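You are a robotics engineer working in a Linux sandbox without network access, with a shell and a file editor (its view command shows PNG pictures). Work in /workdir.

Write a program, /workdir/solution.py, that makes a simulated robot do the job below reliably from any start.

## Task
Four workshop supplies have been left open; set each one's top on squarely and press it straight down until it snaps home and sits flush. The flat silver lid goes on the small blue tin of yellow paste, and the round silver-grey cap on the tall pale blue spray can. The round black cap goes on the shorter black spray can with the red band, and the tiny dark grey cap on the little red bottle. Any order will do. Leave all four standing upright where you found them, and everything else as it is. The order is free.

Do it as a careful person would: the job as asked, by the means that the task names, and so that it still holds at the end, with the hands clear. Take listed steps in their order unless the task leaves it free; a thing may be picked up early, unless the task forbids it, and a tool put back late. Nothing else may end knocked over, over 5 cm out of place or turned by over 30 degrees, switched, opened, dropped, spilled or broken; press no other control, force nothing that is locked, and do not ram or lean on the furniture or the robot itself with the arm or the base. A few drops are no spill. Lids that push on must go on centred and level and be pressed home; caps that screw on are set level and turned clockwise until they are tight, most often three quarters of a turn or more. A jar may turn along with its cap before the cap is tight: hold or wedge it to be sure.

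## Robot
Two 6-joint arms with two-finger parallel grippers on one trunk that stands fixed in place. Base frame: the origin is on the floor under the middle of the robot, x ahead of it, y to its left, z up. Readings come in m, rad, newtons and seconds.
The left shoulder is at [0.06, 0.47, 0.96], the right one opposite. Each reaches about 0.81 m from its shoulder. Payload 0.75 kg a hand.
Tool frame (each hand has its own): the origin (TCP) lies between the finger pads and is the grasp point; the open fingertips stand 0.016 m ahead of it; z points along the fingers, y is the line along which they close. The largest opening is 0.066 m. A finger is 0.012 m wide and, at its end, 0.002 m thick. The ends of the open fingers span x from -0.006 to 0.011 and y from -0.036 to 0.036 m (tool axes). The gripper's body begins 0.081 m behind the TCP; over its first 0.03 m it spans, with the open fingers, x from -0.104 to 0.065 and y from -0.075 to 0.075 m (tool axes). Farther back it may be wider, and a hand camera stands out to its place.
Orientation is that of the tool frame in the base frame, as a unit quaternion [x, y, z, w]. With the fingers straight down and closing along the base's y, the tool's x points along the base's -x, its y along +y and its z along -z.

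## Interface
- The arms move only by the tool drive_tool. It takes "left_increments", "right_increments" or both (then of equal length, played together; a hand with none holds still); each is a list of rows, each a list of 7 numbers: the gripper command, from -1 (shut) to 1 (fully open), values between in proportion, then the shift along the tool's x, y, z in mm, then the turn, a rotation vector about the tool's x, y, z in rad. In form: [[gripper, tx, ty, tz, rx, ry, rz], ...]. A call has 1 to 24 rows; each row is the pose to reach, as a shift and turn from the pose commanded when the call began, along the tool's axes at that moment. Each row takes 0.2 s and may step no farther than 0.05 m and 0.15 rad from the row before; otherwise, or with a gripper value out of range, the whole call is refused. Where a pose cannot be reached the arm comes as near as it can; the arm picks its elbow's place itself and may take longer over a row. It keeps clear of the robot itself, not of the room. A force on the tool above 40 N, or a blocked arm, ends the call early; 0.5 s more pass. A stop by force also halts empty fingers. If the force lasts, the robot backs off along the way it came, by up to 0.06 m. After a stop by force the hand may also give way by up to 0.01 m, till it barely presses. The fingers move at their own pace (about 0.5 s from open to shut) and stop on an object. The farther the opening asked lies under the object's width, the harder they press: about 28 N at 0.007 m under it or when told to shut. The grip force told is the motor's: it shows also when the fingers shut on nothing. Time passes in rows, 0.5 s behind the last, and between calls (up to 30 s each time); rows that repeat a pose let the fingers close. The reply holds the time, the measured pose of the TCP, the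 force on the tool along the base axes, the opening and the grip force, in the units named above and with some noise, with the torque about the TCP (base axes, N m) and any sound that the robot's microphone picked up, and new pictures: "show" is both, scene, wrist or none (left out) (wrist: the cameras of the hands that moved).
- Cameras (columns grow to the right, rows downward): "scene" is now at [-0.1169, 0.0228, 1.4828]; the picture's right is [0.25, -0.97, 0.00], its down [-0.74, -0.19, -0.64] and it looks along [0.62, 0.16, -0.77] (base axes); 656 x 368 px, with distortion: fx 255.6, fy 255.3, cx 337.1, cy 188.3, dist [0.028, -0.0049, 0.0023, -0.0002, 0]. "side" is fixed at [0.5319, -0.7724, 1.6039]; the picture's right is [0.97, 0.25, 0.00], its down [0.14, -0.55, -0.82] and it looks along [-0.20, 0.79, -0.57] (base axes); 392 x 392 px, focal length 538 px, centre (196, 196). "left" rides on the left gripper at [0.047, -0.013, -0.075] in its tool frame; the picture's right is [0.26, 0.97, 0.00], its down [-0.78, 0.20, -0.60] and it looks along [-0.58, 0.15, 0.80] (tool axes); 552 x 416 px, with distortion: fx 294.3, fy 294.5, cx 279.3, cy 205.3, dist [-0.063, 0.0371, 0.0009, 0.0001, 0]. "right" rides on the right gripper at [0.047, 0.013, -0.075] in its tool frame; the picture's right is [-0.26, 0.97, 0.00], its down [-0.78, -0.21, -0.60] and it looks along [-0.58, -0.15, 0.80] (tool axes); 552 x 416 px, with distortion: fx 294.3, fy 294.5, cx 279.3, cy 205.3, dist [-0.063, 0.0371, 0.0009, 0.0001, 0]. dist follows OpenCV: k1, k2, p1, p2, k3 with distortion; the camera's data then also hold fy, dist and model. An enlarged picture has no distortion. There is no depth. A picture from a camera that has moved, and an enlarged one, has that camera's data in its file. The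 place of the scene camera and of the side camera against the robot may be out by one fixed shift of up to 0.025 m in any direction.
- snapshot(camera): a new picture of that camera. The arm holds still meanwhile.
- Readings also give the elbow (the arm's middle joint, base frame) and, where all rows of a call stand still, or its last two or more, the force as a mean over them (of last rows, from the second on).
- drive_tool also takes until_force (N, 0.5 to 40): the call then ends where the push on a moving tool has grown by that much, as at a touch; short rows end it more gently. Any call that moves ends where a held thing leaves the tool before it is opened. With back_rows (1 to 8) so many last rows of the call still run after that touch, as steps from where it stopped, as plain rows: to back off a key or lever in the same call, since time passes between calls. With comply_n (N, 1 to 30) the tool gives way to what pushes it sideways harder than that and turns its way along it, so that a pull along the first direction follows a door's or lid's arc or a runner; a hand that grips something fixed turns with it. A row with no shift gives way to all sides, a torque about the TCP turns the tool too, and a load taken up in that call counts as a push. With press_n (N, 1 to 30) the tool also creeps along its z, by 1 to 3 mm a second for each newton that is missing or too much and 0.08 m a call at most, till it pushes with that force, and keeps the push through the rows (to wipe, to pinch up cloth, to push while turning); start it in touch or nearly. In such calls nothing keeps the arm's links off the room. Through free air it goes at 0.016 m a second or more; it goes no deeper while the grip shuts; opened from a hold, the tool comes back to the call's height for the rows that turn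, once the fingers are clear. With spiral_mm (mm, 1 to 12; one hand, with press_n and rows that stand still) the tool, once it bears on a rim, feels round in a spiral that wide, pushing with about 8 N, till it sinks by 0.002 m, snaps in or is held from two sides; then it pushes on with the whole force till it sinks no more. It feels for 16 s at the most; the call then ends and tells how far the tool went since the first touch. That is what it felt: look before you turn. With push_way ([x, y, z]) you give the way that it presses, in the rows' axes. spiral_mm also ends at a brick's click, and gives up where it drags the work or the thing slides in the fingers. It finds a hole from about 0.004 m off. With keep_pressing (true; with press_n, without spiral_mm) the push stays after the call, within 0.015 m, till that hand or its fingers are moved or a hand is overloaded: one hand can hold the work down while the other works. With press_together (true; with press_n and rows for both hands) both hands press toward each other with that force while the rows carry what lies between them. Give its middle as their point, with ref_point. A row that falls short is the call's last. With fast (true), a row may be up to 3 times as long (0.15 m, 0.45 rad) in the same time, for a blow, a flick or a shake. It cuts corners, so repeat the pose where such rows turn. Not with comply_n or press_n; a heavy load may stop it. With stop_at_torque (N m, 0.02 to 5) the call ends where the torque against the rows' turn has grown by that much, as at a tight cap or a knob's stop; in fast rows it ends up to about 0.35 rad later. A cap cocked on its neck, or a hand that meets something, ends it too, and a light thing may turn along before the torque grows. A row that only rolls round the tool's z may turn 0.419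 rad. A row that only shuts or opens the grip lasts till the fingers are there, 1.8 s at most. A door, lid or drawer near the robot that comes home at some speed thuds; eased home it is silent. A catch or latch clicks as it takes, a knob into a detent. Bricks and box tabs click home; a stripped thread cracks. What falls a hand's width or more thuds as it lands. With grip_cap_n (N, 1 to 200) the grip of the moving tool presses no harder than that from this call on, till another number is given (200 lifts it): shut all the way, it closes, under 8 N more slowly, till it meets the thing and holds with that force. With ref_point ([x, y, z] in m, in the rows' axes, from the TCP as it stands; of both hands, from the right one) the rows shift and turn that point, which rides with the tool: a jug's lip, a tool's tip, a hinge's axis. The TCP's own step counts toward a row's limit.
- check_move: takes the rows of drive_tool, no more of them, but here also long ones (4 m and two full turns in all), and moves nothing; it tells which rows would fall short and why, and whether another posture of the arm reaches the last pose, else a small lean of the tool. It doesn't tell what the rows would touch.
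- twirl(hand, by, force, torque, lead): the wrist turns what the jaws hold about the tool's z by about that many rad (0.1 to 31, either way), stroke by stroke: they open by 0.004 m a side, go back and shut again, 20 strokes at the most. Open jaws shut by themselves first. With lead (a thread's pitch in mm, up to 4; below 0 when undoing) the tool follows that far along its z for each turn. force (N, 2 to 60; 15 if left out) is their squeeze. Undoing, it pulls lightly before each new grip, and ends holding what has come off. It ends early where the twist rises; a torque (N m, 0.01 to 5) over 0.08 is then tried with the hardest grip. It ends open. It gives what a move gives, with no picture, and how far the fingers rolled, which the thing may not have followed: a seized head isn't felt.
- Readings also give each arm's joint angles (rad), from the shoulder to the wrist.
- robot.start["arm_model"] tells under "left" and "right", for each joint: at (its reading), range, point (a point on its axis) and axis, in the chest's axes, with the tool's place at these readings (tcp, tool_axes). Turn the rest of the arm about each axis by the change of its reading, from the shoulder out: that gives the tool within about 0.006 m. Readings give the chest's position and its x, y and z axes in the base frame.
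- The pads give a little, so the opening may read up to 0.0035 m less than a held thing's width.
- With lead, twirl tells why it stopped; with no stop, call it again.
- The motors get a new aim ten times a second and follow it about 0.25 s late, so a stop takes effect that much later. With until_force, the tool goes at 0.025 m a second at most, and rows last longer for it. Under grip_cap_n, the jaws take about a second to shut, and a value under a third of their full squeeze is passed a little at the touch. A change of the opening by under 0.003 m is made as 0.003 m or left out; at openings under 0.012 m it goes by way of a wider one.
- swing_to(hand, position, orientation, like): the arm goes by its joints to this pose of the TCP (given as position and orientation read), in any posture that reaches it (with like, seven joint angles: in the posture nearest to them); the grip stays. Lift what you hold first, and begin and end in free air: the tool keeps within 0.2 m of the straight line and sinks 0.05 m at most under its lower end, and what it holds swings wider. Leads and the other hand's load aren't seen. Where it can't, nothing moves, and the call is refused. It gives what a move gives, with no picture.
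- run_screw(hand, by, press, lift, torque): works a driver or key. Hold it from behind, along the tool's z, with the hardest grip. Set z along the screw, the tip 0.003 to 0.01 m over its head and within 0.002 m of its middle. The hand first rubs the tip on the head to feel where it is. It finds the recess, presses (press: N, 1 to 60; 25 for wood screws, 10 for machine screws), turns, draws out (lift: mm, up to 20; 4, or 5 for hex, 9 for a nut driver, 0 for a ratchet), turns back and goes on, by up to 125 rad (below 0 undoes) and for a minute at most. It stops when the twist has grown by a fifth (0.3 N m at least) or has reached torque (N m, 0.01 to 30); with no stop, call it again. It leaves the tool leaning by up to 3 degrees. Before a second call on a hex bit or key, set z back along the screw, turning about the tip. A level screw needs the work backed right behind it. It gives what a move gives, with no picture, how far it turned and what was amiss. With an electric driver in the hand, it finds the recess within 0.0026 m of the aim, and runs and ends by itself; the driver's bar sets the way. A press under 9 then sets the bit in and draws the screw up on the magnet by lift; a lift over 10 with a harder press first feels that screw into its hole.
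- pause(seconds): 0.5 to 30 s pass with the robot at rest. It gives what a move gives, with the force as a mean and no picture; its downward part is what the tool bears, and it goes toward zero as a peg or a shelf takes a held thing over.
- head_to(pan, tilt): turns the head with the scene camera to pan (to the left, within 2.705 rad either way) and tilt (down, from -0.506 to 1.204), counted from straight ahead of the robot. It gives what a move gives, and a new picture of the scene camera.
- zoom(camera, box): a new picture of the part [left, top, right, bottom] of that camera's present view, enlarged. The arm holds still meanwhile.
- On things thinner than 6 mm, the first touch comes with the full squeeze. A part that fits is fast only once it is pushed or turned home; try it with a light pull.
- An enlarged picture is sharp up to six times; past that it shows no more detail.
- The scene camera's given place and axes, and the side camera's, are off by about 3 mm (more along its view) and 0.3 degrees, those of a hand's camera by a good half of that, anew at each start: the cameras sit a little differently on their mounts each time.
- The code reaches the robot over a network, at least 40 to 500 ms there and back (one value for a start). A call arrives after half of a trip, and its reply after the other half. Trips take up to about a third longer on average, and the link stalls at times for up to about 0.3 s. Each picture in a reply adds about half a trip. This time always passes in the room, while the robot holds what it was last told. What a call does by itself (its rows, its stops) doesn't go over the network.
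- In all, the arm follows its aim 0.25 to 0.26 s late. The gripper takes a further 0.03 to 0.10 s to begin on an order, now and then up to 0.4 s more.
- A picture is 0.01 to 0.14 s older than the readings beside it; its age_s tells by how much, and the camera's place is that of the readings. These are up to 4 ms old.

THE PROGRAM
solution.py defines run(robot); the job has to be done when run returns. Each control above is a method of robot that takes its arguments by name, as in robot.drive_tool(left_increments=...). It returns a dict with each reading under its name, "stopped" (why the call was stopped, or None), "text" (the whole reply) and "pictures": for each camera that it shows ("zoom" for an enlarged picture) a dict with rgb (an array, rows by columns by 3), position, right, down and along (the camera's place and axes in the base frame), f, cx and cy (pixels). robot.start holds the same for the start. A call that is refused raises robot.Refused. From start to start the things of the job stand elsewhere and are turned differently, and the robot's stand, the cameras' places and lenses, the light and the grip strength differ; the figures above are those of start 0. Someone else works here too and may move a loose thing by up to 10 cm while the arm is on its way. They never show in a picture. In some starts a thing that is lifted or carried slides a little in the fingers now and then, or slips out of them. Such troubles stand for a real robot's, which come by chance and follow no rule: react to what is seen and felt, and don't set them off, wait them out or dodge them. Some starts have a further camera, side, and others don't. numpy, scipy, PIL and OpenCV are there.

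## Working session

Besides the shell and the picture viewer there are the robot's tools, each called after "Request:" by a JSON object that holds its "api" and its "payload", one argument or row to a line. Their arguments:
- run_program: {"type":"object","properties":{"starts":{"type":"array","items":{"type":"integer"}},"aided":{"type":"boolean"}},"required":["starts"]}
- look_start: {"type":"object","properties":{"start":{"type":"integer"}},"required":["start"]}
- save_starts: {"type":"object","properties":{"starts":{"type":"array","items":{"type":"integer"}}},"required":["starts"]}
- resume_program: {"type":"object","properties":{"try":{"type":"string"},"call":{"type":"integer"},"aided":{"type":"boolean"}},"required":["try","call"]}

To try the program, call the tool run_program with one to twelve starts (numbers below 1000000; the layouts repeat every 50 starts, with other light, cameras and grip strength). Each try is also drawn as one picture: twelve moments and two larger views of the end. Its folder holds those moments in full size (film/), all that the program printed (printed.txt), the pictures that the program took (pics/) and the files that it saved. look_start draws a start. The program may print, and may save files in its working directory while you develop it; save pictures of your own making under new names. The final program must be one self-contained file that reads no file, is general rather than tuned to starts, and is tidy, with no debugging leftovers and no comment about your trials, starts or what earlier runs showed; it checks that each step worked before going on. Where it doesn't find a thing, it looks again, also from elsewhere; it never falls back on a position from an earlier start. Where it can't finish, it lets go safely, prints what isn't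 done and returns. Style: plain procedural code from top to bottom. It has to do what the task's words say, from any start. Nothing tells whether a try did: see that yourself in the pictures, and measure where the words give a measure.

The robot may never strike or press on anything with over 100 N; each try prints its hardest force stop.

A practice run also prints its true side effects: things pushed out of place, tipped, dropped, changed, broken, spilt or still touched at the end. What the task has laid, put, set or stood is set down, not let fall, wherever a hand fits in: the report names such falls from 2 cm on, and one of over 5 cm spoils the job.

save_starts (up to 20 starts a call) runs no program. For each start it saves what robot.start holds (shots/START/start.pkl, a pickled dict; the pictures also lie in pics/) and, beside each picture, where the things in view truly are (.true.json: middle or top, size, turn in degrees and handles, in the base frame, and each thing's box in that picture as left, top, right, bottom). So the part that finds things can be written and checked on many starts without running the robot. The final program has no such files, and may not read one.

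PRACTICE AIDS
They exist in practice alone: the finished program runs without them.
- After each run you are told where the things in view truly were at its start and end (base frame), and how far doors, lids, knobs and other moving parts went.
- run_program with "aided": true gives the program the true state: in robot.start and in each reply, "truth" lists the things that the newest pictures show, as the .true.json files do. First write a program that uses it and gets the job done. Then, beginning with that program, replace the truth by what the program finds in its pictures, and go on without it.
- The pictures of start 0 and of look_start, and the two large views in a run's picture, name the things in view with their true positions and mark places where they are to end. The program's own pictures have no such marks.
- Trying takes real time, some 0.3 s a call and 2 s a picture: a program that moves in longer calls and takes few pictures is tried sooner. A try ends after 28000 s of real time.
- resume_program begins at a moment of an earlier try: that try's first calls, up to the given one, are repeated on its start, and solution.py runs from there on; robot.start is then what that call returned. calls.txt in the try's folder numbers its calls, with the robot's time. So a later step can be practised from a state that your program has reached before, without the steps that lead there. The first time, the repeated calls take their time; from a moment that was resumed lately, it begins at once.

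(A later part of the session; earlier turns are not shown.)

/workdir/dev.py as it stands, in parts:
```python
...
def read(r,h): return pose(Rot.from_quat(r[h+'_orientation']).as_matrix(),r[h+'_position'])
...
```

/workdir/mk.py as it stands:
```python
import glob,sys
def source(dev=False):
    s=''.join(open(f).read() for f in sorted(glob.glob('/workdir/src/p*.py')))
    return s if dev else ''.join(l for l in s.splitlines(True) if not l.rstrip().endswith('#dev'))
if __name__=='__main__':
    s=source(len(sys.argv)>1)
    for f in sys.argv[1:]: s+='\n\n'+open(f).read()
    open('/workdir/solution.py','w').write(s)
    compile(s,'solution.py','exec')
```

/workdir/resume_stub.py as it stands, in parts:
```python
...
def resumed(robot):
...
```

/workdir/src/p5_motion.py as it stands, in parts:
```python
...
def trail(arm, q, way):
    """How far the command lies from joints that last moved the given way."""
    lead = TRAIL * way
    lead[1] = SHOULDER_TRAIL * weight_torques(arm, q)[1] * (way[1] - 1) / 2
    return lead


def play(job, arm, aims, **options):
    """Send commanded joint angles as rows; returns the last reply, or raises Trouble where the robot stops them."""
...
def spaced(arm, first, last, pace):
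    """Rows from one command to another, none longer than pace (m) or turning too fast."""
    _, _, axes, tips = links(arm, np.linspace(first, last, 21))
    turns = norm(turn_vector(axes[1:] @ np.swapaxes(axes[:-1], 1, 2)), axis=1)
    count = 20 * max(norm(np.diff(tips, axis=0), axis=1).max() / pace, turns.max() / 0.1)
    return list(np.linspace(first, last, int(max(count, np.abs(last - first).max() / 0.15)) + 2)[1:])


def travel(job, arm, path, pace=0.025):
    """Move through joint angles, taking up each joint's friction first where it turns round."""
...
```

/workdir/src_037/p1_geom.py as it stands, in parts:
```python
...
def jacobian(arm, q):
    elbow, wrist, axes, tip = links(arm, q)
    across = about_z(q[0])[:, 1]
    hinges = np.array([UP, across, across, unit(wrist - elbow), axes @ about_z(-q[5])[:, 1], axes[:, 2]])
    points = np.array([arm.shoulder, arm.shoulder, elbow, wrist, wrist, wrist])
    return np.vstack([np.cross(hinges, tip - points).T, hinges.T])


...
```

View /workdir/v/a.png

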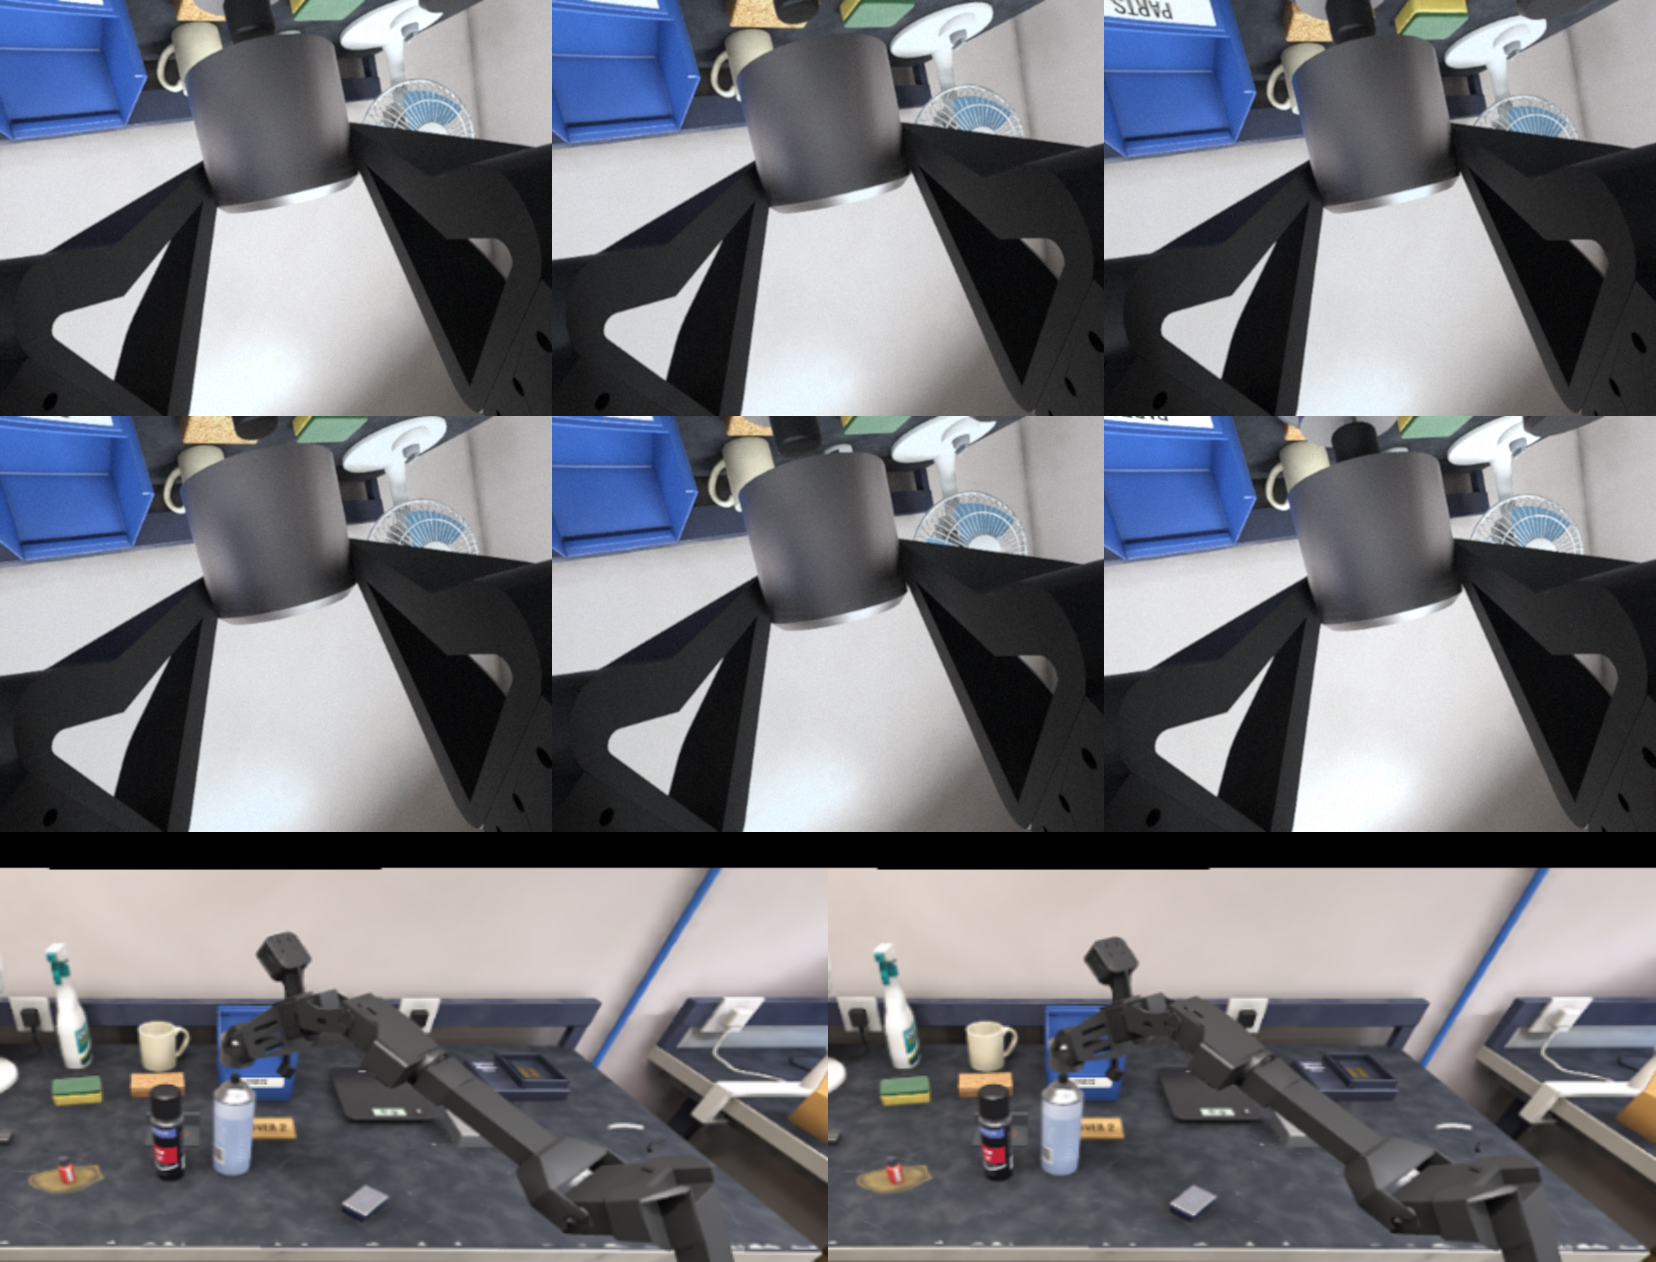

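```bash
cd /workdir && cat > probe6.py <<'E'
def run(robot):
    job = resumed(robot); arm = job.arms['right']; arm.opening = 0
    np.set_printoptions(precision=2, suppress=True, linewidth=200)
    def show(tag):
        r = job.reply; F = np.array(r.get('right_mean force', r['right_force'])); T = np.array(r['right_ft_torque'])
        print(tag, 'elbow %.3f' % (arm.q[2] - arm.bend), 'q', arm.q, 'tip', arm.read[:3, 3], 'F', F, '%.1f' % norm(F), 'tau', jacobian(arm, arm.q).T @ np.r_[F, T], 'lead', (arm.aim - arm.q) * 1000)
    show('start')
    for j, d in ((2, .03), (1, -.03), (2, .02), (1, .015), (2, .02), (2, -.02), (1, -.02), (2, -.02), (1, .015), (2, .03), (1, -.04), (2, .1), (1, -.05), (1, .01), (2, -.02), (1, -.02), (2, .1), (1, -.05), (1, .01), (2, -.02), (1, -.02)):
        c = np.zeros(6); c[j] = d
        try:
            travel(job, arm, [arm.q + c], 0.006)
        except Trouble as t:
            print('   STOP', str(t)[:90])
        show('j%d %+.3f' % (j, d))
E
python mk.py dev_log.py resume_stub.py probe6.py; sed -n 440,450p runs/039_start47/calls.txt
```

```text
440 634.8 s zoom
441 635.0 s zoom
442 635.3 s zoom
443 635.6 s zoom
444 635.9 s zoom
445 645.2 s drive_tool
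446 645.5 s zoom
447 647.2 s drive_tool
448 648.5 s drive_tool
449 649.7 s head_to
450 650.0 s zoom
```

Request:
{"api": "resume_program", "payload": {
  "try": "039_start47",
  "call": 445
}}

```text
start 47: the program ran to its end; ended at 681 s after 21 calls; force stops 3, the hardest at 40 N; side effects: zinc spray/cap is still touched; picture: runs/040_start47/film.png
truly, at the start (base frame, m): flux tin middle [0.489, -0.225, 0.908], turned -44.0 degrees; zinc spray can middle [0.604, -0.025, 0.988], turned 91.0 degrees; glue activator can middle [0.58, 0.078, 0.972], turned -125.0 degrees; threadlock bottle middle [0.557, 0.244, 0.925], turned 130.0 degrees; glue activator can cap middle [0.419, 0.03, 0.919], turned -90.0 degrees; threadlock cap middle [0.419, 0.14, 0.907], turned -90.0 degrees; glue activator can button middle [0.58, 0.078, 1.053], slid to -0.0 (shut 0.0, open 0.003); zinc spray can cap middle [0.419, -0.09, 0.919], turned -90.0 degrees; zinc spray can button middle [0.604, -0.025, 1.086], slid to -0.0 (shut 0.0, open 0.003); flux tin lid middle [0.419, -0.21, 0.902], turned -90.0 degrees
truly, at the end (base frame, m): flux tin middle [0.489, -0.225, 0.908], turned -45.0 degrees; zinc spray can middle [0.604, -0.025, 0.988], turned 91.0 degrees; glue activator can middle [0.581, 0.078, 0.972], turned -126.0 degrees; threadlock bottle middle [0.558, 0.244, 0.925], turned 130.0 degrees; zinc spray can cap middle [0.575, -0.048, 1.145], turned -19.0 degrees; zinc spray can button middle [0.604, -0.025, 1.086], slid to -0.0 (shut 0.0, open 0.003); glue activator can cap middle [0.581, 0.078, 1.058], turned -149.0 degrees; glue activator can button middle [0.581, 0.078, 1.053], slid to -0.0 (shut 0.0, open 0.003); plywood sign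 middle [0.72, -0.09, 0.904], turned -90.0 degrees; flux tin lid middle [0.489, -0.225, 0.92], turned -44.0 degrees; steel bracket middle [0.699, 0.08, 0.917], turned -90.0 degrees; threadlock cap middle [0.558, 0.244, 0.947], turned -178.0 degrees; sanding block middle [0.88, 0.12, 0.915], turned -85.0 degrees; parts bin middle [0.95, -0.08, 0.962], turned -90.0 degrees
truly, parts that move: glue activator can button slides from 0 (shut) to 3 (open) mm: -0 at the start, -0 to -0 on the way, -0 at the end; zinc spray can button slides from 0 (shut) to 3 (open) mm: -0 at the start, -0 to -0 on the way, -0 at the end; desk fan vanes turns from 0 (shut) to 180 (open) degrees: 0 at the start, 0 to 0 on the way, 0 at the end; desk fan speed dial turns from 0 (shut) to 120 (open) degrees: 0 at the start, 0 to 0 on the way, 0 at the end; kitchen scale tare button slides from 0 (shut) to 2 (open) mm: -0 at the start, -0 to -0 on the way, -0 at the end; top side bench drawer slides from 0 (shut) to 420 (open) mm: -0 at the start, -0 to -0 on the way, -0 at the end; middle side bench drawer slides from 0 (shut) to 420 (open) mm: 0 at the start, 0 to 0 on the way, 0 at the end
.9  -8.6] 25.9 tau [-0.38  1.32  4.13 -0.11  3.58 -0.02] lead [-0.65  7.01 -2.57  1.84  0.02 -2.95]
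j2 +0.030 elbow 0.467 q [ 0.69  0.67  0.66 -0.01  0.81 -0.04] tip [ 0.6  -0.03  1.12] F [-2.8 -2.4  2.9] 4.7 tau [-0.04 -3.   -1.6   0.07 -0.49  0.07] lead [-0.23  7.43  5.98  2.5  -0.67 -2.17]
j1 -0.040 elbow 0.475 q [ 0.69  0.63  0.67 -0.    0.81 -0.05] tip [ 0.59 -0.04  1.14] F [16.9 12.6  3.5] 21.4 tau [-0.63  1.74 -1.83 -0.05 -2.5   0.04] lead [  1.21 -38.27  -1.76  -2.18  -6.25   4.36]
j2 +0.100 elbow 0.558 q [ 0.69  0.61  0.75 -0.01  0.81 -0.04] tip [ 0.58 -0.04  1.12] F [20.7 17.6 11.8] 29.6 tau [ 0.3  -3.45 -6.58  0.02 -4.77 -0.02] lead [ -0.47 -19.91  15.08   4.85  -2.83  -5.52]
j1 -0.050 elbow 0.570 q [ 0.69  0.59  0.77 -0.01  0.81 -0.04] tip [ 0.58 -0.04  1.13] F [ 1.2 -1.1 -9.3] 9.4 tau [-1.08  5.93  3.87 -0.19  1.13  0.02] lead [ -0.91 -45.85   3.21   6.38  -4.35  -6.85]
j1 +0.010 elbow 0.569 q [ 0.69  0.59  0.77 -0.01  0.8  -0.04] tip [ 0.58 -0.04  1.13] F [-2.5 -2.2  3.4] 4.8 tau [-0.03 -2.7  -1.25  0.04 -0.04  0.01] lead [-0.39  6.49  3.83  4.63  2.91 -5.05]
j2 -0.020 elbow 0.532 q [ 0.69  0.6   0.73 -0.01  0.82 -0.04] tip [ 0.58 -0.04  1.13] F [-21.8 -18.1 -10.5] 30.2 tau [-0.12  2.38  6.11 -0.09  5.07 -0.05] lead [ -0.71  -3.8   10.69   5.09 -15.99  -5.74]
j1 -0.020 elbow 0.553 q [ 0.69  0.57  0.75 -0.01  0.8  -0.04] tip [ 0.58 -0.04  1.15] F [18.9 14.1  7. ] 24.6 tau [-0.72  0.17 -3.56 -0.11 -3.32  0.03] lead [ -0.36 -31.77  -9.81   4.79   3.32  -5.21]
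j2 +0.100 elbow 0.654 q [ 0.69  0.55  0.85 -0.01  0.79 -0.04] tip [ 0.57 -0.05  1.12] F [10.   9.5  3.9] 14.3 tau [ 0.65 -0.91 -3.18  0.07 -2.72 -0.05] lead [ -1.27 -18.47  -0.97   1.8   12.49  -2.49]
j1 -0.050 elbow 0.656 q [ 0.69  0.52  0.85 -0.01  0.8  -0.04] tip [ 0.57 -0.05  1.14] F [22.8 18.1  9.5] 30.6 tau [-0.35 -0.71 -5.54 -0.09 -4.49 -0.  ] lead [ -0.21 -32.4   -2.92   0.6    1.55  -1.04]
j1 +0.010 elbow 0.667 q [ 0.69  0.53  0.86 -0.01  0.8  -0.04] tip [ 0.57 -0.05  1.13] F [-19.3 -15.3 -10.3] 26.7 tau [ 0.33  2.28  5.83  0.09  4.11 -0.01] lead [ -0.09  10.97 -14.05  -0.43   4.63  -1.79]
j2 -0.020 elbow 0.632 q [ 0.69  0.53  0.83 -0.01  0.81 -0.04] tip [ 0.57 -0.05  1.14] F [-15.9 -12.4  -7.5] 21.5 tau [ 0.32  1.41  4.49 -0.01  3.56 -0.06] lead [-0.16  7.85 -9.55  2.04  0.09 -2.71]
j1 -0.020 elbow 0.639 q [ 0.69  0.5   0.84 -0.01  0.8  -0.04] tip [ 0.57 -0.05  1.16] F [19.9 17.8  8.5] 28.0 tau [ 0.73 -0.03 -4.61  0.11 -3.99 -0.04] lead [  0.12 -25.56 -16.42  -0.18   6.97  -2.36]
```

```bash
cd /workdir && cp final_037.py solution.py; cat runs/040_start47/printed.txt | cut -c1-220; grep -n "force\|mean" runs/*_start0/printed.txt | head -5
```

```text
start elbow 0.375 q [ 0.69  0.69  0.57 -0.01  0.83 -0.04] tip [ 0.6  -0.03  1.15] F [-11.1   -9.02  -5.03] 15.2 tau [ 0.05  0.67  2.25 -0.02  2.12 -0.02] lead [0. 0. 0. 0. 0. 0.]
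j2 +0.030 elbow 0.410 q [ 0.69  0.69  0.61 -0.01  0.82 -0.04] tip [ 0.6  -0.03  1.13] F [5.9 5.3 8.1] 11.3 tau [ 0.19 -4.02 -3.65 -0.02 -1.97 -0.02] lead [-0.18  4.2  -0.8   0.67  8.86 -1.21]
   STOP the right arm was stopped: stopped in row 4 (right hand): the force on the tool passed its
j1 -0.030 elbow 0.418 q [ 0.69  0.67  0.61 -0.01  0.82 -0.04] tip [ 0.59 -0.03  1.14] F [5.5 4.  5.9] 9.0 tau [-0.28 -2.51 -2.48  0.   -1.35  0.06] lead [0. 0. 0. 0. 0. 0.]
j2 +0.020 elbow 0.426 q [ 0.69  0.67  0.62 -0.01  0.82 -0.04] tip [ 0.59 -0.03  1.14] F [7.  5.  7.7] 11.5 tau [-0.41 -3.88 -3.78 -0.2  -2.26 -0.09] lead [-0.18 -1.36 16.81 -2.57 -0.54 -1.19]
j1 +0.015 elbow 0.434 q [ 0.69  0.68  0.63 -0.01  0.83 -0.04] tip [ 0.6  -0.03  1.12] F [-26.8 -21.2 -14.1] 37.0 tau [0.41 3.84 7.17 0.06 5.68 0.  ] lead [-0.01  1.74  8.62 -1.69 -7.05 -1.98]
j2 +0.020 elbow 0.472 q [ 0.69  0.68  0.67 -0.01  0.81 -0.04] tip [ 0.6  -0.03  1.11] F [13.3 13.4 10.5] 21.6 tau [ 1.3  -4.11 -5.3   0.22 -3.46 -0.03] lead [ 0.86  2.91 -8.82 -6.6  13.65  1.86]
j2 -0.020 elbow 0.440 q [ 0.69  0.69  0.64 -0.01  0.82 -0.04] tip [ 0.6  -0.03  1.12] F [0.1 1.1 2.1] 2.4 tau [ 0.55 -0.86 -0.51  0.13  0.04  0.01] lead [ 0.85  0.02 -6.84 -4.88  0.7  -0.3 ]
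   STOP the right arm was stopped: stopped in row 3 (right hand): the force on the tool passed its
j1 -0.020 elbow 0.458 q [ 0.69  0.66  0.65 -0.01  0.81 -0.04] tip [ 0.59 -0.03  1.13] F [-7.4 -6.2 -2.6] 10.0 tau [-0.04  0.12  1.44 -0.06  1.41 -0.06] lead [0. 0. 0. 0. 0. 0.]
j2 -0.020 elbow 0.433 q [ 0.69  0.67  0.63 -0.01  0.81 -0.04] tip [ 0.6  -0.03  1.14] F [-21.1 -17.8 -12.6] 30.3 tau [-0.2   3.43  5.98  0.06  4.58  0.07] lead [-0.25 -3.62 -0.58  1.6  -3.77 -1.61]
j1 +0.015 elbow 0.435 q [ 0.69  0.67  0.63 -0.01  0.81 -0.04] tip [ 0.6  -0.03  1.13] F [-18.5 -15.9  -8.6] 25.9 tau [-0.38  1.32  4.13 -0.11  3.58 -0.02] lead [-0.65  7.01 -2.57  1.84  0.02 -2.95]
j2 +0.030 elbow 0.467 q [ 0.69  0.67  0.66 -0.01  0.81 -0.04] tip [ 0.6  -0.03  1.12] F [-2.8 -2.4  2.9] 4.7 tau [-0.04 -3.   -1.6   0.07 -0.49  0.07] lead [-0.23  7.43  5.98  2.5  -0.67 -2.17]
j1 -0.040 elbow 0.475 q [ 0.69  0.63  0.67 -0.    0.81 -0.05] tip [ 0.59 -0.04  1.14] F [16.9 12.6  3.5] 21.4 tau [-0.63  1.74 -1.83 -0.05 -2.5   0.04] lead [  1.21 -38.27  -1.76  -2.18  -6.25   4.36]
j2 +0.100 elbow 0.558 q [ 0.69  0.61  0.75 -0.01  0.81 -0.04] tip [ 0.58 -0.04  1.12] F [20.7 17.6 11.8] 29.6 tau [ 0.3  -3.45 -6.58  0.02 -4.77 -0.02] lead [ -0.47 -19.91  15.08   4.85  -2.83  -5.52]
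j1 -0.050 elbow 0.570 q [ 0.69  0.59  0.77 -0.01  0.81 -0.04] tip [ 0.58 -0.04  1.13] F [ 1.2 -1.1 -9.3] 9.4 tau [-1.08  5.93  3.87 -0.19  1.13  0.02] lead [ -0.91 -45.85   3.21   6.38  -4.35  -6.85]
j1 +0.010 elbow 0.569 q [ 0.69  0.59  0.77 -0.01  0.8  -0.04] tip [ 0.58 -0.04  1.13] F [-2.5 -2.2  3.4] 4.8 tau [-0.03 -2.7  -1.25  0.04 -0.04  0.01] lead [-0.39  6.49  3.83  4.63  2.91 -5.05]
j2 -0.020 elbow 0.532 q [ 0.69  0.6   0.73 -0.01  0.82 -0.04] tip [ 0.58 -0.04  1.13] F [-21.8 -18.1 -10.5] 30.2 tau [-0.12  2.38  6.11 -0.09  5.07 -0.05] lead [ -0.71  -3.8   10.69   5.09 -15.99  -5.74]
j1 -0.020 elbow 0.553 q [ 0.69  0.57  0.75 -0.01  0.8  -0.04] tip [ 0.58 -0.04  1.15] F [18.9 14.1  7. ] 24.6 tau [-0.72  0.17 -3.56 -0.11 -3.32  0.03] lead [ -0.36 -31.77  -9.81   4.79   3.32  -5.21]
j2 +0.100 elbow 0.654 q [ 0.69  0.55  0.85 -0.01  0.79 -0.04] tip [ 0.57 -0.05  1.12] F [10.   9.5  3.9] 14.3 tau [ 0.65 -0.91 -3.18  0.07 -2.72 -0.05] lead [ -1.27 -18.47  -0.97   1.8   12.49  -2.49]
j1 -0.050 elbow 0.656 q [ 0.69  0.52  0.85 -0.01  0.8  -0.04] tip [ 0.57 -0.05  1.14] F [22.8 18.1  9.5] 30.6 tau [-0.35 -0.71 -5.54 -0.09 -4.49 -0.  ] lead [ -0.21 -32.4   -2.92   0.6    1.55  -1.04]
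j1 +0.010 elbow 0.667 q [ 0.69  0.53  0.86 -0.01  0.8  -0.04] tip [ 0.57 -0.05  1.13] F [-19.3 -15.3 -10.3] 26.7 tau [ 0.33  2.28  5.83  0.09  4.11 -0.01] lead [ -0.09  10.97 -14.05  -0.43   4.63  -1.79]
j2 -0.020 elbow 0.632 q [ 0.69  0.53  0.83 -0.01  0.81 -0.04] tip [ 0.57 -0.05  1.14] F [-15.9 -12.4  -7.5] 21.5 tau [ 0.32  1.41  4.49 -0.01  3.56 -0.06] lead [-0.16  7.85 -9.55  2.04  0.09 -2.71]
j1 -0.020 elbow 0.639 q [ 0.69  0.5   0.84 -0.01  0.8  -0.04] tip [ 0.57 -0.05  1.16] F [19.9 17.8  8.5] 28.0 tau [ 0.73 -0.03 -4.61  0.11 -3.99 -0.04] lead [  0.12 -25.56 -16.42  -0.18   6.97  -2.36]
runs/003_start0/printed.txt:4:left_force: [-5.6, 4.8, -7.7]
runs/003_start0/printed.txt:7:left_finger_force: 0.0
runs/003_start0/printed.txt:12:right_force: [-1.6, 2.1, -2.0]
runs/003_start0/printed.txt:15:right_finger_force: 0.0
runs/005_start0/printed.txt:8:left_force: [1.8, 0.9, 3.0]
```

```bash
cd /workdir && cat > probe6.py <<'E'
def run(robot):
    job = resumed(robot); arm = job.arms['right']; arm.opening = 0
    np.set_printoptions(precision=1, suppress=True, linewidth=200)
    def show(tag):
        r = job.reply; F = np.array(r['right_force']); M = r.get('right_mean force')
        print(tag, 'el %.3f' % (arm.q[2] - arm.bend), 'F', F, 'M', M and np.array(M), 'lead', (arm.aim - arm.q) * 1000, 'qr', np.array(r['right_joint angles']) * 1000)
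    show('start')
    for k in range(4):
        play(job, arm, [arm.aim] * (1 + 3 * (k % 2))); show('still')
    def gentle(goal, pace):
        q = arm.q; aims = [arm.aim]
        way = np.where(np.abs(goal - q) > 1e-6, np.sign(goal - q), arm.way)
        aims += spaced(arm, aims[-1], aims[-1] + trail(arm, q, way) - trail(arm, q, arm.way), pace)
        aims += spaced(arm, aims[-1], aims[-1] + goal - q + trail(arm, goal, way) - trail(arm, q, way), 0.006)
        arm.way = way
        play(job, arm, aims[1:] + aims[-1:])
    q0 = arm.q
    for pace in (0.04, 0.012, 0.005):
        stops = 0
        for k in range(8):
            for sign in (-1, 1):
                c = q0 + np.array([0, sign * 0.012, -sign * 0.015 * (k % 3 - 1), 0, 0, 0])
                try:
                    gentle(c, pace)
                except Trouble as t:
                    stops += 1; print('   STOP', pace, k, sign, str(t)[25:50])
        print('pace', pace, 'stops', stops); show('after')
E
python mk.py dev_log.py resume_stub.py probe6.py
```

```text
(no output)
```

Request:
{"api": "resume_program", "payload": {
  "try": "039_start47",
  "call": 445
}}

```text
start 47: the program ran to its end; ended at 757 s after 52 calls; force stops 7, the hardest at 40 N; side effects: zinc spray/cap is still touched; zinc spray/cap does not stay where it was left; picture: runs/041_start47/film.png
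truly, at the start (base frame, m): flux tin middle [0.489, -0.225, 0.908], turned -44.0 degrees; zinc spray can middle [0.604, -0.025, 0.988], turned 91.0 degrees; glue activator can middle [0.58, 0.078, 0.972], turned -125.0 degrees; threadlock bottle middle [0.557, 0.244, 0.925], turned 130.0 degrees; glue activator can cap middle [0.419, 0.03, 0.919], turned -90.0 degrees; threadlock cap middle [0.419, 0.14, 0.907], turned -90.0 degrees; glue activator can button middle [0.58, 0.078, 1.053], slid to -0.0 (shut 0.0, open 0.003); zinc spray can cap middle [0.419, -0.09, 0.919], turned -90.0 degrees; zinc spray can button middle [0.604, -0.025, 1.086], slid to -0.0 (shut 0.0, open 0.003); flux tin lid middle [0.419, -0.21, 0.902], turned -90.0 degrees
truly, at the end (base frame, m): flux tin middle [0.489, -0.225, 0.908], turned -45.0 degrees; zinc spray can middle [0.604, -0.025, 0.988], turned 91.0 degrees; glue activator can middle [0.581, 0.078, 0.972], turned -126.0 degrees; threadlock bottle middle [0.558, 0.244, 0.925], turned 130.0 degrees; zinc spray can cap middle [0.606, -0.022, 1.123], turned -16.0 degrees; zinc spray can button middle [0.604, -0.025, 1.086], slid to -0.0 (shut 0.0, open 0.003); glue activator can cap middle [0.581, 0.078, 1.058], turned -149.0 degrees; plywood sign middle [0.72, -0.09, 0.904], turned -90.0 degrees; steel bracket middle [0.699, 0.08, 0.917], turned -90.0 degrees; flux tin lid middle [0.489, -0.225, 0.92], turned -44.0 degrees; threadlock cap middle [0.558, 0.244, 0.947], turned -178.0 degrees; sanding block middle [0.88, 0.12, 0.915], turned -85.0 degrees; parts bin middle [0.95, -0.08, 0.962], turned -90.0 degrees; kitchen scale tare button middle [0.764, -0.385, 0.919], slid to -0.0 (shut 0.0, open 0.002)
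truly, parts that move: glue activator can button slides from 0 (shut) to 3 (open) mm: -0 at the start, -0 to -0 on the way, -0 at the end; zinc spray can button slides from 0 (shut) to 3 (open) mm: -0 at the start, -0 to -0 on the way, -0 at the end; kitchen scale tare button slides from 0 (shut) to 2 (open) mm: -0 at the start, -0 to -0 on the way, -0 at the end
start el 0.375 F [-10.4  -8.3  -4.9] M [-11.1  -9.   -5. ] lead [0. 0. 0. 0. 0. 0.] qr [691. 689.   0. 569.  -9. 833. -42.]
still el 0.376 F [-10.4  -8.1  -3.8] M [-10.8  -8.7  -4.3] lead [ 0.   0.3 -0.8  0.   0.6 -0. ] qr [691. 689.   0. 569.  -9. 833. -42.]
still el 0.375 F [-9.8 -7.3 -4. ] M [-9.9 -8.1 -3.7] lead [-0.  -0.4 -0.4  0.   0.7 -0. ] qr [691. 691.   0. 569.  -9. 833. -42.]
still el 0.376 F [-8.8 -6.9 -2.9] M [-9.6 -7.6 -3.5] lead [-0.  -0.1 -1.2  0.   1.3 -0. ] qr [691. 691.   0. 569.  -9. 833. -42.]
still el 0.369 F [-8.4 -6.6 -2.9] M [-8.8 -7.1 -3.1] lead [ 0.2 -3.4  5.3 -0.5 -4.5 -0.5] qr [691. 691.   0. 569.  -9. 833. -42.]
   STOP 0.04 0 -1 : stopped in row 3 (right
pace 0.04 stops 1
after el 0.363 F [-10.5  -8.3  -2.5] M None lead [  0.   10.6 -16.5  -2.    9.7  -1.1] qr [691. 705.   0. 553. -16. 831. -35.]
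   STOP 0.012 0 -1 : stopped in row 7 (right
   STOP 0.012 3 -1 : stopped in row 6 (right
   STOP 0.012 6 -1 : stopped in row 7 (right
pace 0.012 stops 3
after el 0.380 F [-10.4  -9.4  -2.3] M None lead [  4.1   9.4   8.3 -10.1  -0.8  15.3] qr [689. 709.   0. 571.  -7. 826. -51.]
   STOP 0.005 0 -1 : stopped in row 8 (right
   STOP 0.005 3 -1 : stopped in row 11 (righ
   STOP 0.005 4 1 : stopped in row 3 (right
pace 0.005 stops 3
after el 0.389 F [-7.4 -4.8 -0.4] M None lead [-3.2 14.8 -4.8  2.8  9.  -3.2] qr [689. 703.   0. 583.   2. 813. -49.]
```

```bash
cd /workdir && cp final_037.py solution.py; cat runs/041_start47/printed.txt | cut -c1-220
```

```text
start el 0.375 F [-10.4  -8.3  -4.9] M [-11.1  -9.   -5. ] lead [0. 0. 0. 0. 0. 0.] qr [691. 689.   0. 569.  -9. 833. -42.]
still el 0.376 F [-10.4  -8.1  -3.8] M [-10.8  -8.7  -4.3] lead [ 0.   0.3 -0.8  0.   0.6 -0. ] qr [691. 689.   0. 569.  -9. 833. -42.]
still el 0.375 F [-9.8 -7.3 -4. ] M [-9.9 -8.1 -3.7] lead [-0.  -0.4 -0.4  0.   0.7 -0. ] qr [691. 691.   0. 569.  -9. 833. -42.]
still el 0.376 F [-8.8 -6.9 -2.9] M [-9.6 -7.6 -3.5] lead [-0.  -0.1 -1.2  0.   1.3 -0. ] qr [691. 691.   0. 569.  -9. 833. -42.]
still el 0.369 F [-8.4 -6.6 -2.9] M [-8.8 -7.1 -3.1] lead [ 0.2 -3.4  5.3 -0.5 -4.5 -0.5] qr [691. 691.   0. 569.  -9. 833. -42.]
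   STOP 0.04 0 -1 : stopped in row 3 (right
pace 0.04 stops 1
after el 0.363 F [-10.5  -8.3  -2.5] M None lead [  0.   10.6 -16.5  -2.    9.7  -1.1] qr [691. 705.   0. 553. -16. 831. -35.]
   STOP 0.012 0 -1 : stopped in row 7 (right
   STOP 0.012 3 -1 : stopped in row 6 (right
   STOP 0.012 6 -1 : stopped in row 7 (right
pace 0.012 stops 3
after el 0.380 F [-10.4  -9.4  -2.3] M None lead [  4.1   9.4   8.3 -10.1  -0.8  15.3] qr [689. 709.   0. 571.  -7. 826. -51.]
   STOP 0.005 0 -1 : stopped in row 8 (right
   STOP 0.005 3 -1 : stopped in row 11 (righ
   STOP 0.005 4 1 : stopped in row 3 (right
pace 0.005 stops 3
after el 0.389 F [-7.4 -4.8 -0.4] M None lead [-3.2 14.8 -4.8  2.8  9.  -3.2] qr [689. 703.   0. 583.   2. 813. -49.]
```

```bash
cd /workdir && cat core.py; echo ------; cat t38.py; echo -----; cat t66.py; echo ----; cat ed.py; echo ---; cat dm.py; cat runs/039_start43/printed.txt; grep -l plan_grip t*.py
```

```text
import mk,pickle,json,time,glob,sys
log=lambda *a:None
mmdeg=lambda d:np.r_[d[:3]/MM,d[3:]/DEG]
exec(compile(mk.source(),'core_src','exec'))
np.set_printoptions(precision=2,suppress=True,linewidth=170)
def offline(start):
    st=pickle.load(open(f'/workdir/shots/{start}/start.pkl','rb'))
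    job=SimpleNamespace(arms={h:describe_arm(st,h) for h in HANDS},errors=np.zeros(48),spread=np.diag(np.array(SCENE_SPREAD+ARM_SPREAD*2)**2))
    job.snapped=False; job.found=[]
    for a in job.arms.values(): a.calibrated_at=np.zeros(6)
    return job
def fix(p,**kw): return dict(p,cx=p['cx']-.5,cy=p['cy']-.5,**kw)
def load(run,i):
    d=sorted(glob.glob('/workdir/runs/'+run+'*'))[0]; r=pickle.load(open(d+'/d%03d.pkl'%i,'rb'))
    job=offline(int(d.split('start')[1])%50); job.errors=r['errors']; job.things=describe_things()
    for n,t in job.things.items():
        t.frame=r['frames'][n]; t.in_hand=r['in_hand'][n]; t.swell=r.get('swell',{}).get(n,np.zeros(2)); t.level=r.get('level',{}).get(n,0.)
    p=dict(r['picture']); p['arm']=job.arms[p['arm']] if p['arm'] else None
    if 'mounts' in r:
        for h,m in r['mounts'].items(): job.arms[h].mount=m
    if p['arm'] and 'read' not in p: p['read']=given_camera(p)@inv(p['arm'].mount)
    return job,p,r
def reload(d,i):
    r=pickle.load(open(d+'/d%03d.pkl'%i,'rb')); job=offline(0)
    job.errors=r['errors']; job.things=describe_things()
    for n,t in job.things.items(): t.frame=r['frames'][n]; t.swell=r['swell'][n]; t.level=r['level'][n]; t.in_hand=r['in_hand'][n]
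    p=dict(r['picture']); p['arm']=job.arms[p['arm']] if p['arm'] else None
    for h,mm in r['mounts'].items(): job.arms[h].mount=mm
    return job,p,r
------
import glob,re,sys,numpy as np
for d in sorted(sum([glob.glob('runs/'+a+'*') for a in sys.argv[1:]],[])):
    o=d[5:]+':'; cur=''
    for l in open(d+'/log.txt'):
        if l.startswith('=='): cur=l.split()[1]; o+=' '+cur[:3]+('' if ' set ' in l else '(push)' if ' push ' in l else '(move)')
        m=re.search(r'slip \[([^\]]*)\]',l)
        if m:
            s=np.array(m.group(1).split(),float)
            if np.linalg.norm(s[:3])>1.6 or abs(s[4])>3.5: o+='[%.0fmm %.0fd]'%(np.linalg.norm(s[:3]),s[4])
        if l.startswith('TROUBLE'): o+=' <DROP>' if 'left the tool' in l else ' <FORCE>' if 'force' in l else ' <%s>'%' '.join(l.split()[1:7])
        if l.startswith(' head'): o+='H'
        if l.startswith('SOUGHT'): o+='s'
        if l.startswith('END'): o+=' '+('OK' if 'False' not in l else 'FAIL')+' %.0fs'%float(l.split()[-2])
    print(o)
-----
import sys,os
from core import *
d='runs/038_start31/pics/'
fs=sorted(glob.glob(d+'*.png'),key=lambda f:int(os.path.basename(f).split('_')[0]))
names=[os.path.basename(f)[:-4] for f in fs]
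ims=[]
for k,n in enumerate(names):
    if n.endswith('scene') and k+8<len(names) and all(m.endswith('zoom') for m in names[k+1:k+9]):
        tiles=[dict(json.load(open(f[:-3]+'json')),rgb=cv2.imread(f)) for f in fs[k+1:k+9]]
        p=stitched(tiles); u,v=project(p,given_camera(p),np.array([.523,.327,.97]))
        c=cv2.getRectSubPix(p['rgb'],(300,420),(float(u),float(v))); cv2.line(c,(150,0),(150,420),(0,255,0)); cv2.putText(c,n,(4,20),0,.7,(0,255,255),2); ims.append(c)
while len(ims)%5: ims.append(ims[0]*0)
cv2.imwrite('v/a.png',np.vstack([np.hstack(ims[i:i+5]) for i in range(0,len(ims),5)]))
print(' '.join(n for n in names if not n.endswith('zoom')))
----
def edit(f,*pairs):
    f='/workdir/src/'+f if '/' not in f and f[0]=='p' and f[1].isdigit() else f
    s=open(f).read()
    for a,b in pairs:
        if isinstance(a,tuple):
            i=s.index(a[0]); j=s.index(a[1],i) if a[1] else len(s); s=s[:i]+b+s[j:]
        else:
            assert a in s,(f,a); s=s.replace(a,b)
    open(f,'w').write(s)
---
import sys,glob,cv2,numpy as np
# dm.py rundir cols scale ids...
d=sorted(glob.glob('/workdir/runs/'+sys.argv[1]+'*'))[0]; cols=int(sys.argv[2]); sc=float(sys.argv[3])
ids=[int(x) for x in sys.argv[4:]]
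fs=[d+'/d%03d.jpg'%i for i in ids] or sorted(glob.glob(d+'/d*.jpg'))
ims=[cv2.resize(cv2.imread(f),(int(552*sc),int(416*sc)),interpolation=cv2.INTER_AREA) for f in fs]
while len(ims)%cols: ims.append(ims[0]*0)
cv2.imwrite('/workdir/v/a.png',np.vstack([np.hstack(ims[r*cols:r*cols+cols]) for r in range(len(ims)//cols)]))
Trouble: the right arm was stopped: stopped in row 2 (right hand): the held thing left the tool; the commanded pose is now the measured one
The lid is fast on the tin.
The tiny cap is fast on the bottle.
The black cap is fast on the black can.
The silver cap is fast on the blue can.
t35.py
```

View /workdir/runs/039_start43/film.png

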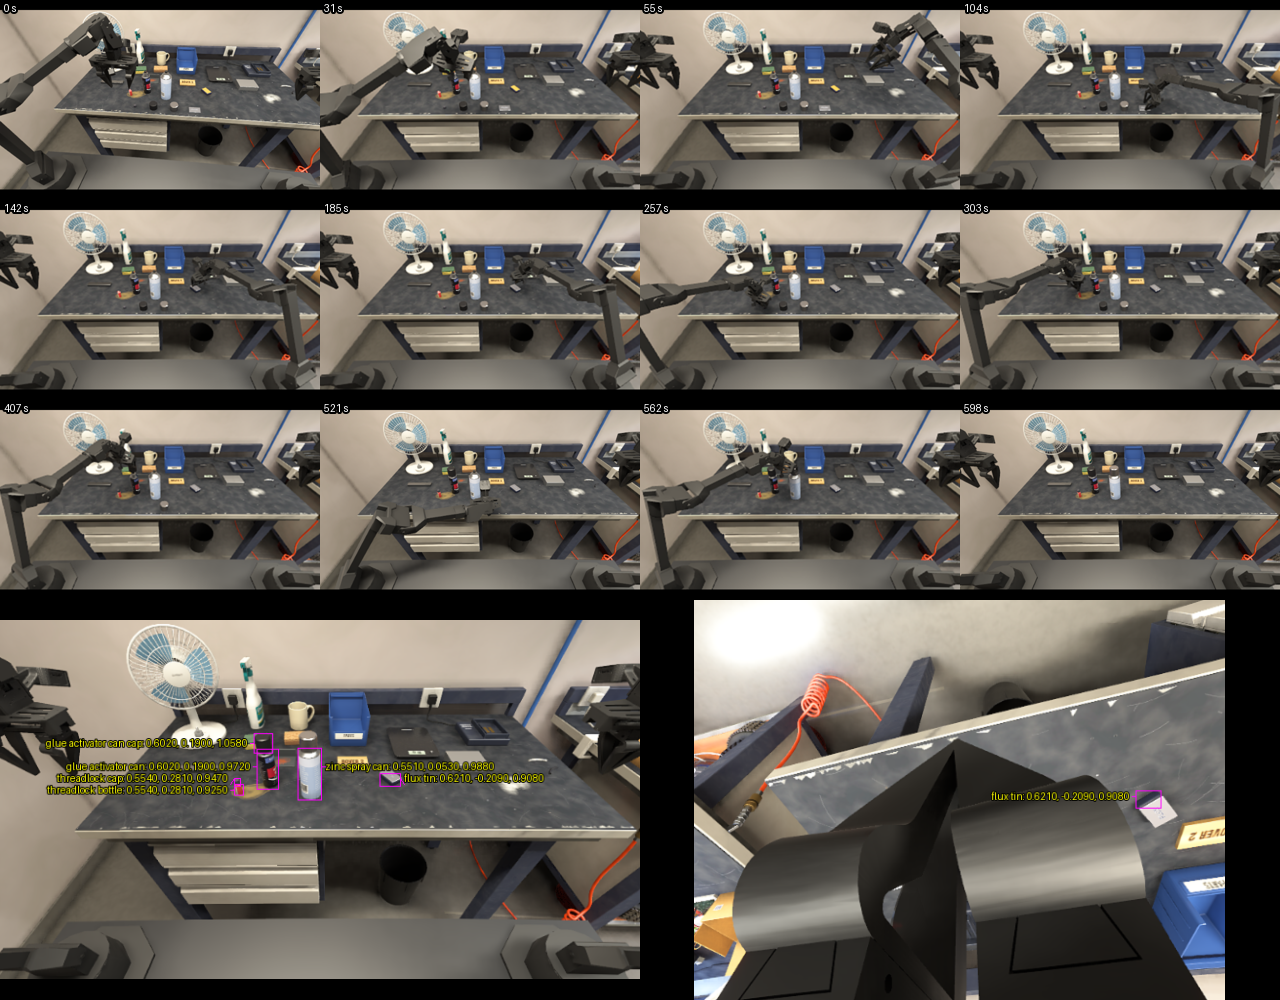

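```bash
cd /workdir && sed -e "s#038_start31#039_start43#; s#\[.523,.327,.97\]#[.602,.19,.97]#" t66.py > t67.py && python t67.py; cat t35.py | head -40
```

```text
000_scene 000_left 000_right 000_side 004_scene 014_left 017_left 020_left 023_left 026_left 030_right 033_right 035_right 039_right 042_right 045_scene 058_right 067_right 074_right 082_right 086_right 088_scene 101_right 111_scene 124_right 155_scene 168_left 175_left 180_left 187_left 190_left 193_scene 204_left 216_left 221_left 229_left 252_scene 264_left 267_left 271_left 281_left 284_left 286_scene 298_left 304_left 317_left 330_left 358_scene 371_left 375_left 386_left 392_left 396_left 398_scene 410_left 412_scene 428_left 437_left 444_left 475_scene
from t18 import *
job=scene(5); s=job.survey; mark_bare_bench(job,s)
im=s['rgb'][:,:,::-1].copy(); im[s['bench']==0]//=3; im[...,2][(s['bare']>0)]=160
for x in (.35,.4,.45,.5):
    for y in np.arange(-.6,.61,.1):
        u,v=project(s,true_camera(job,s),np.array([x,y,BENCH])); cv2.circle(im,(int(u),int(v)),5,(0,255,255),-1)
cv2.imwrite('v/a.png',cv2.resize(im,None,fx=.45,fy=.45,interpolation=cv2.INTER_AREA))
for s,n in ((7,'black cap'),(20,'silver cap'),(24,'silver cap'),(25,'silver cap'),(9,'lid'),(20,'lid'),(17,'lid'),(5,'lid')):
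    job=scene(s); top=job.things[n]
    print(s,n,*[getattr(p,'text',None) for p in (plan_grip(job,top),plan_grip(job,top,taking=False),plan_grip(job,top,setting=False))],sep=' | ')
```

View /workdir/v/a.png

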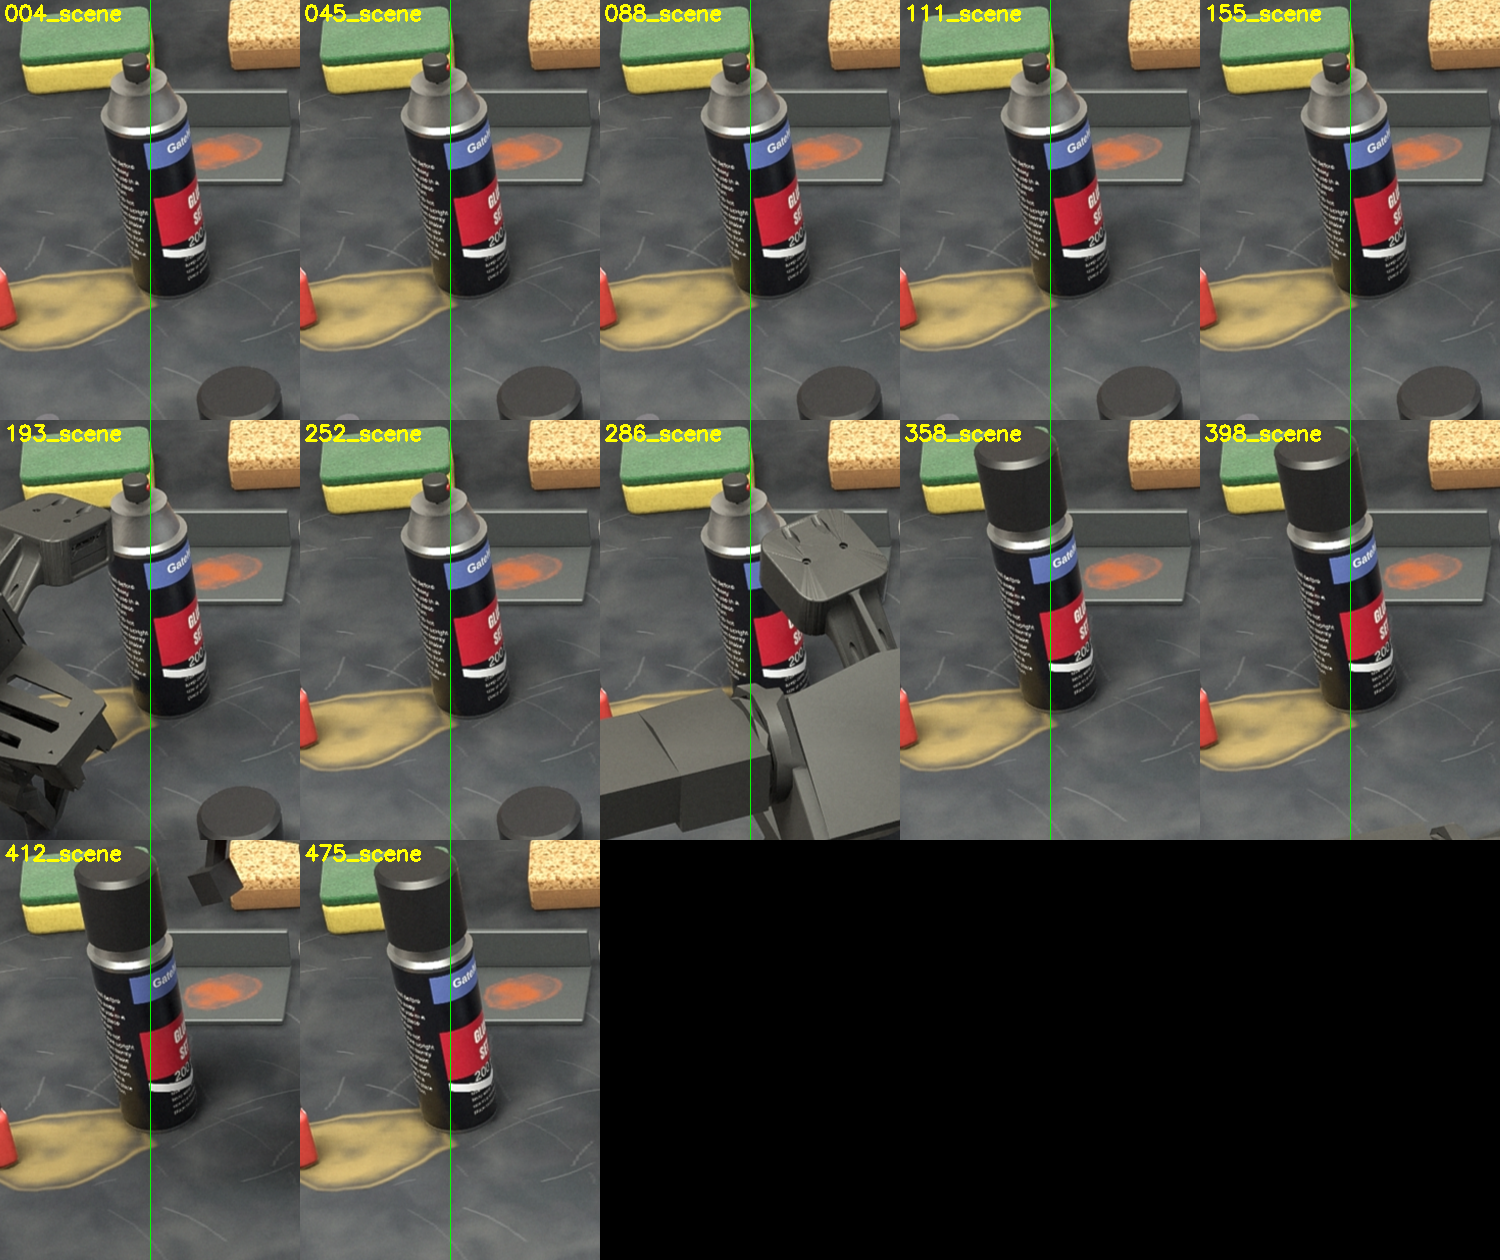

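```bash
cd /workdir && awk '$2>395 && $2<480' runs/039_start43/calls.txt | awk '{printf "%s@%s:%s ", $1,$2,substr($4,1,1)}'; echo; python - <<'E'
import cv2,numpy as np,glob
d='runs/039_start43/pics/'
a=[cv2.resize(cv2.imread(d+f+'.png'),(552,416)) for f in ('298_left','304_left','317_left','330_left','318_zoom','331_zoom')]
cv2.imwrite('v/a.png',np.vstack([np.hstack(a[:3]),np.hstack(a[3:])]))
E
```

```text
263@395.7:d 264@397.1:d 265@397.9:d 266@398.1:z 267@399.6:d 268@400.8:d 269@402.2:d 270@403.2:d 271@404.0:d 272@404.4:z 273@405.7:d 274@406.7:d 275@408.3:d 276@409.3:d 277@410.3:d 278@411.3:d 279@412.3:d 280@413.3:d 281@414.3:d 282@415.5:d 283@416.3:d 284@416.7:z 285@418.4:d 286@419.6:d 287@420.8:d 288@422.0:d 289@423.0:d 290@424.2:d 291@425.2:d 292@426.2:d 293@427.2:d 294@429.4:d 295@430.1:d 296@430.6:z 297@431.7:d 298@432.7:d 299@433.7:d 300@434.9:d 301@436.1:d 302@437.1:d 303@438.1:d 304@439.1:d 305@440.1:d 306@441.1:d 307@442.1:d 308@443.1:d 309@444.0:d 310@445.0:d 311@446.0:d 312@447.0:d 313@448.2:d 314@449.2:d 315@450.2:d 316@451.4:d 317@453.8:d 318@456.2:d 319@458.2:d 320@463.6:d 321@465.0:d 322@466.1:h 323@466.2:z 324@466.3:z 325@466.4:z 326@466.6:z 327@466.7:z 328@466.8:z 329@467.0:z 330@467.1:z 
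```

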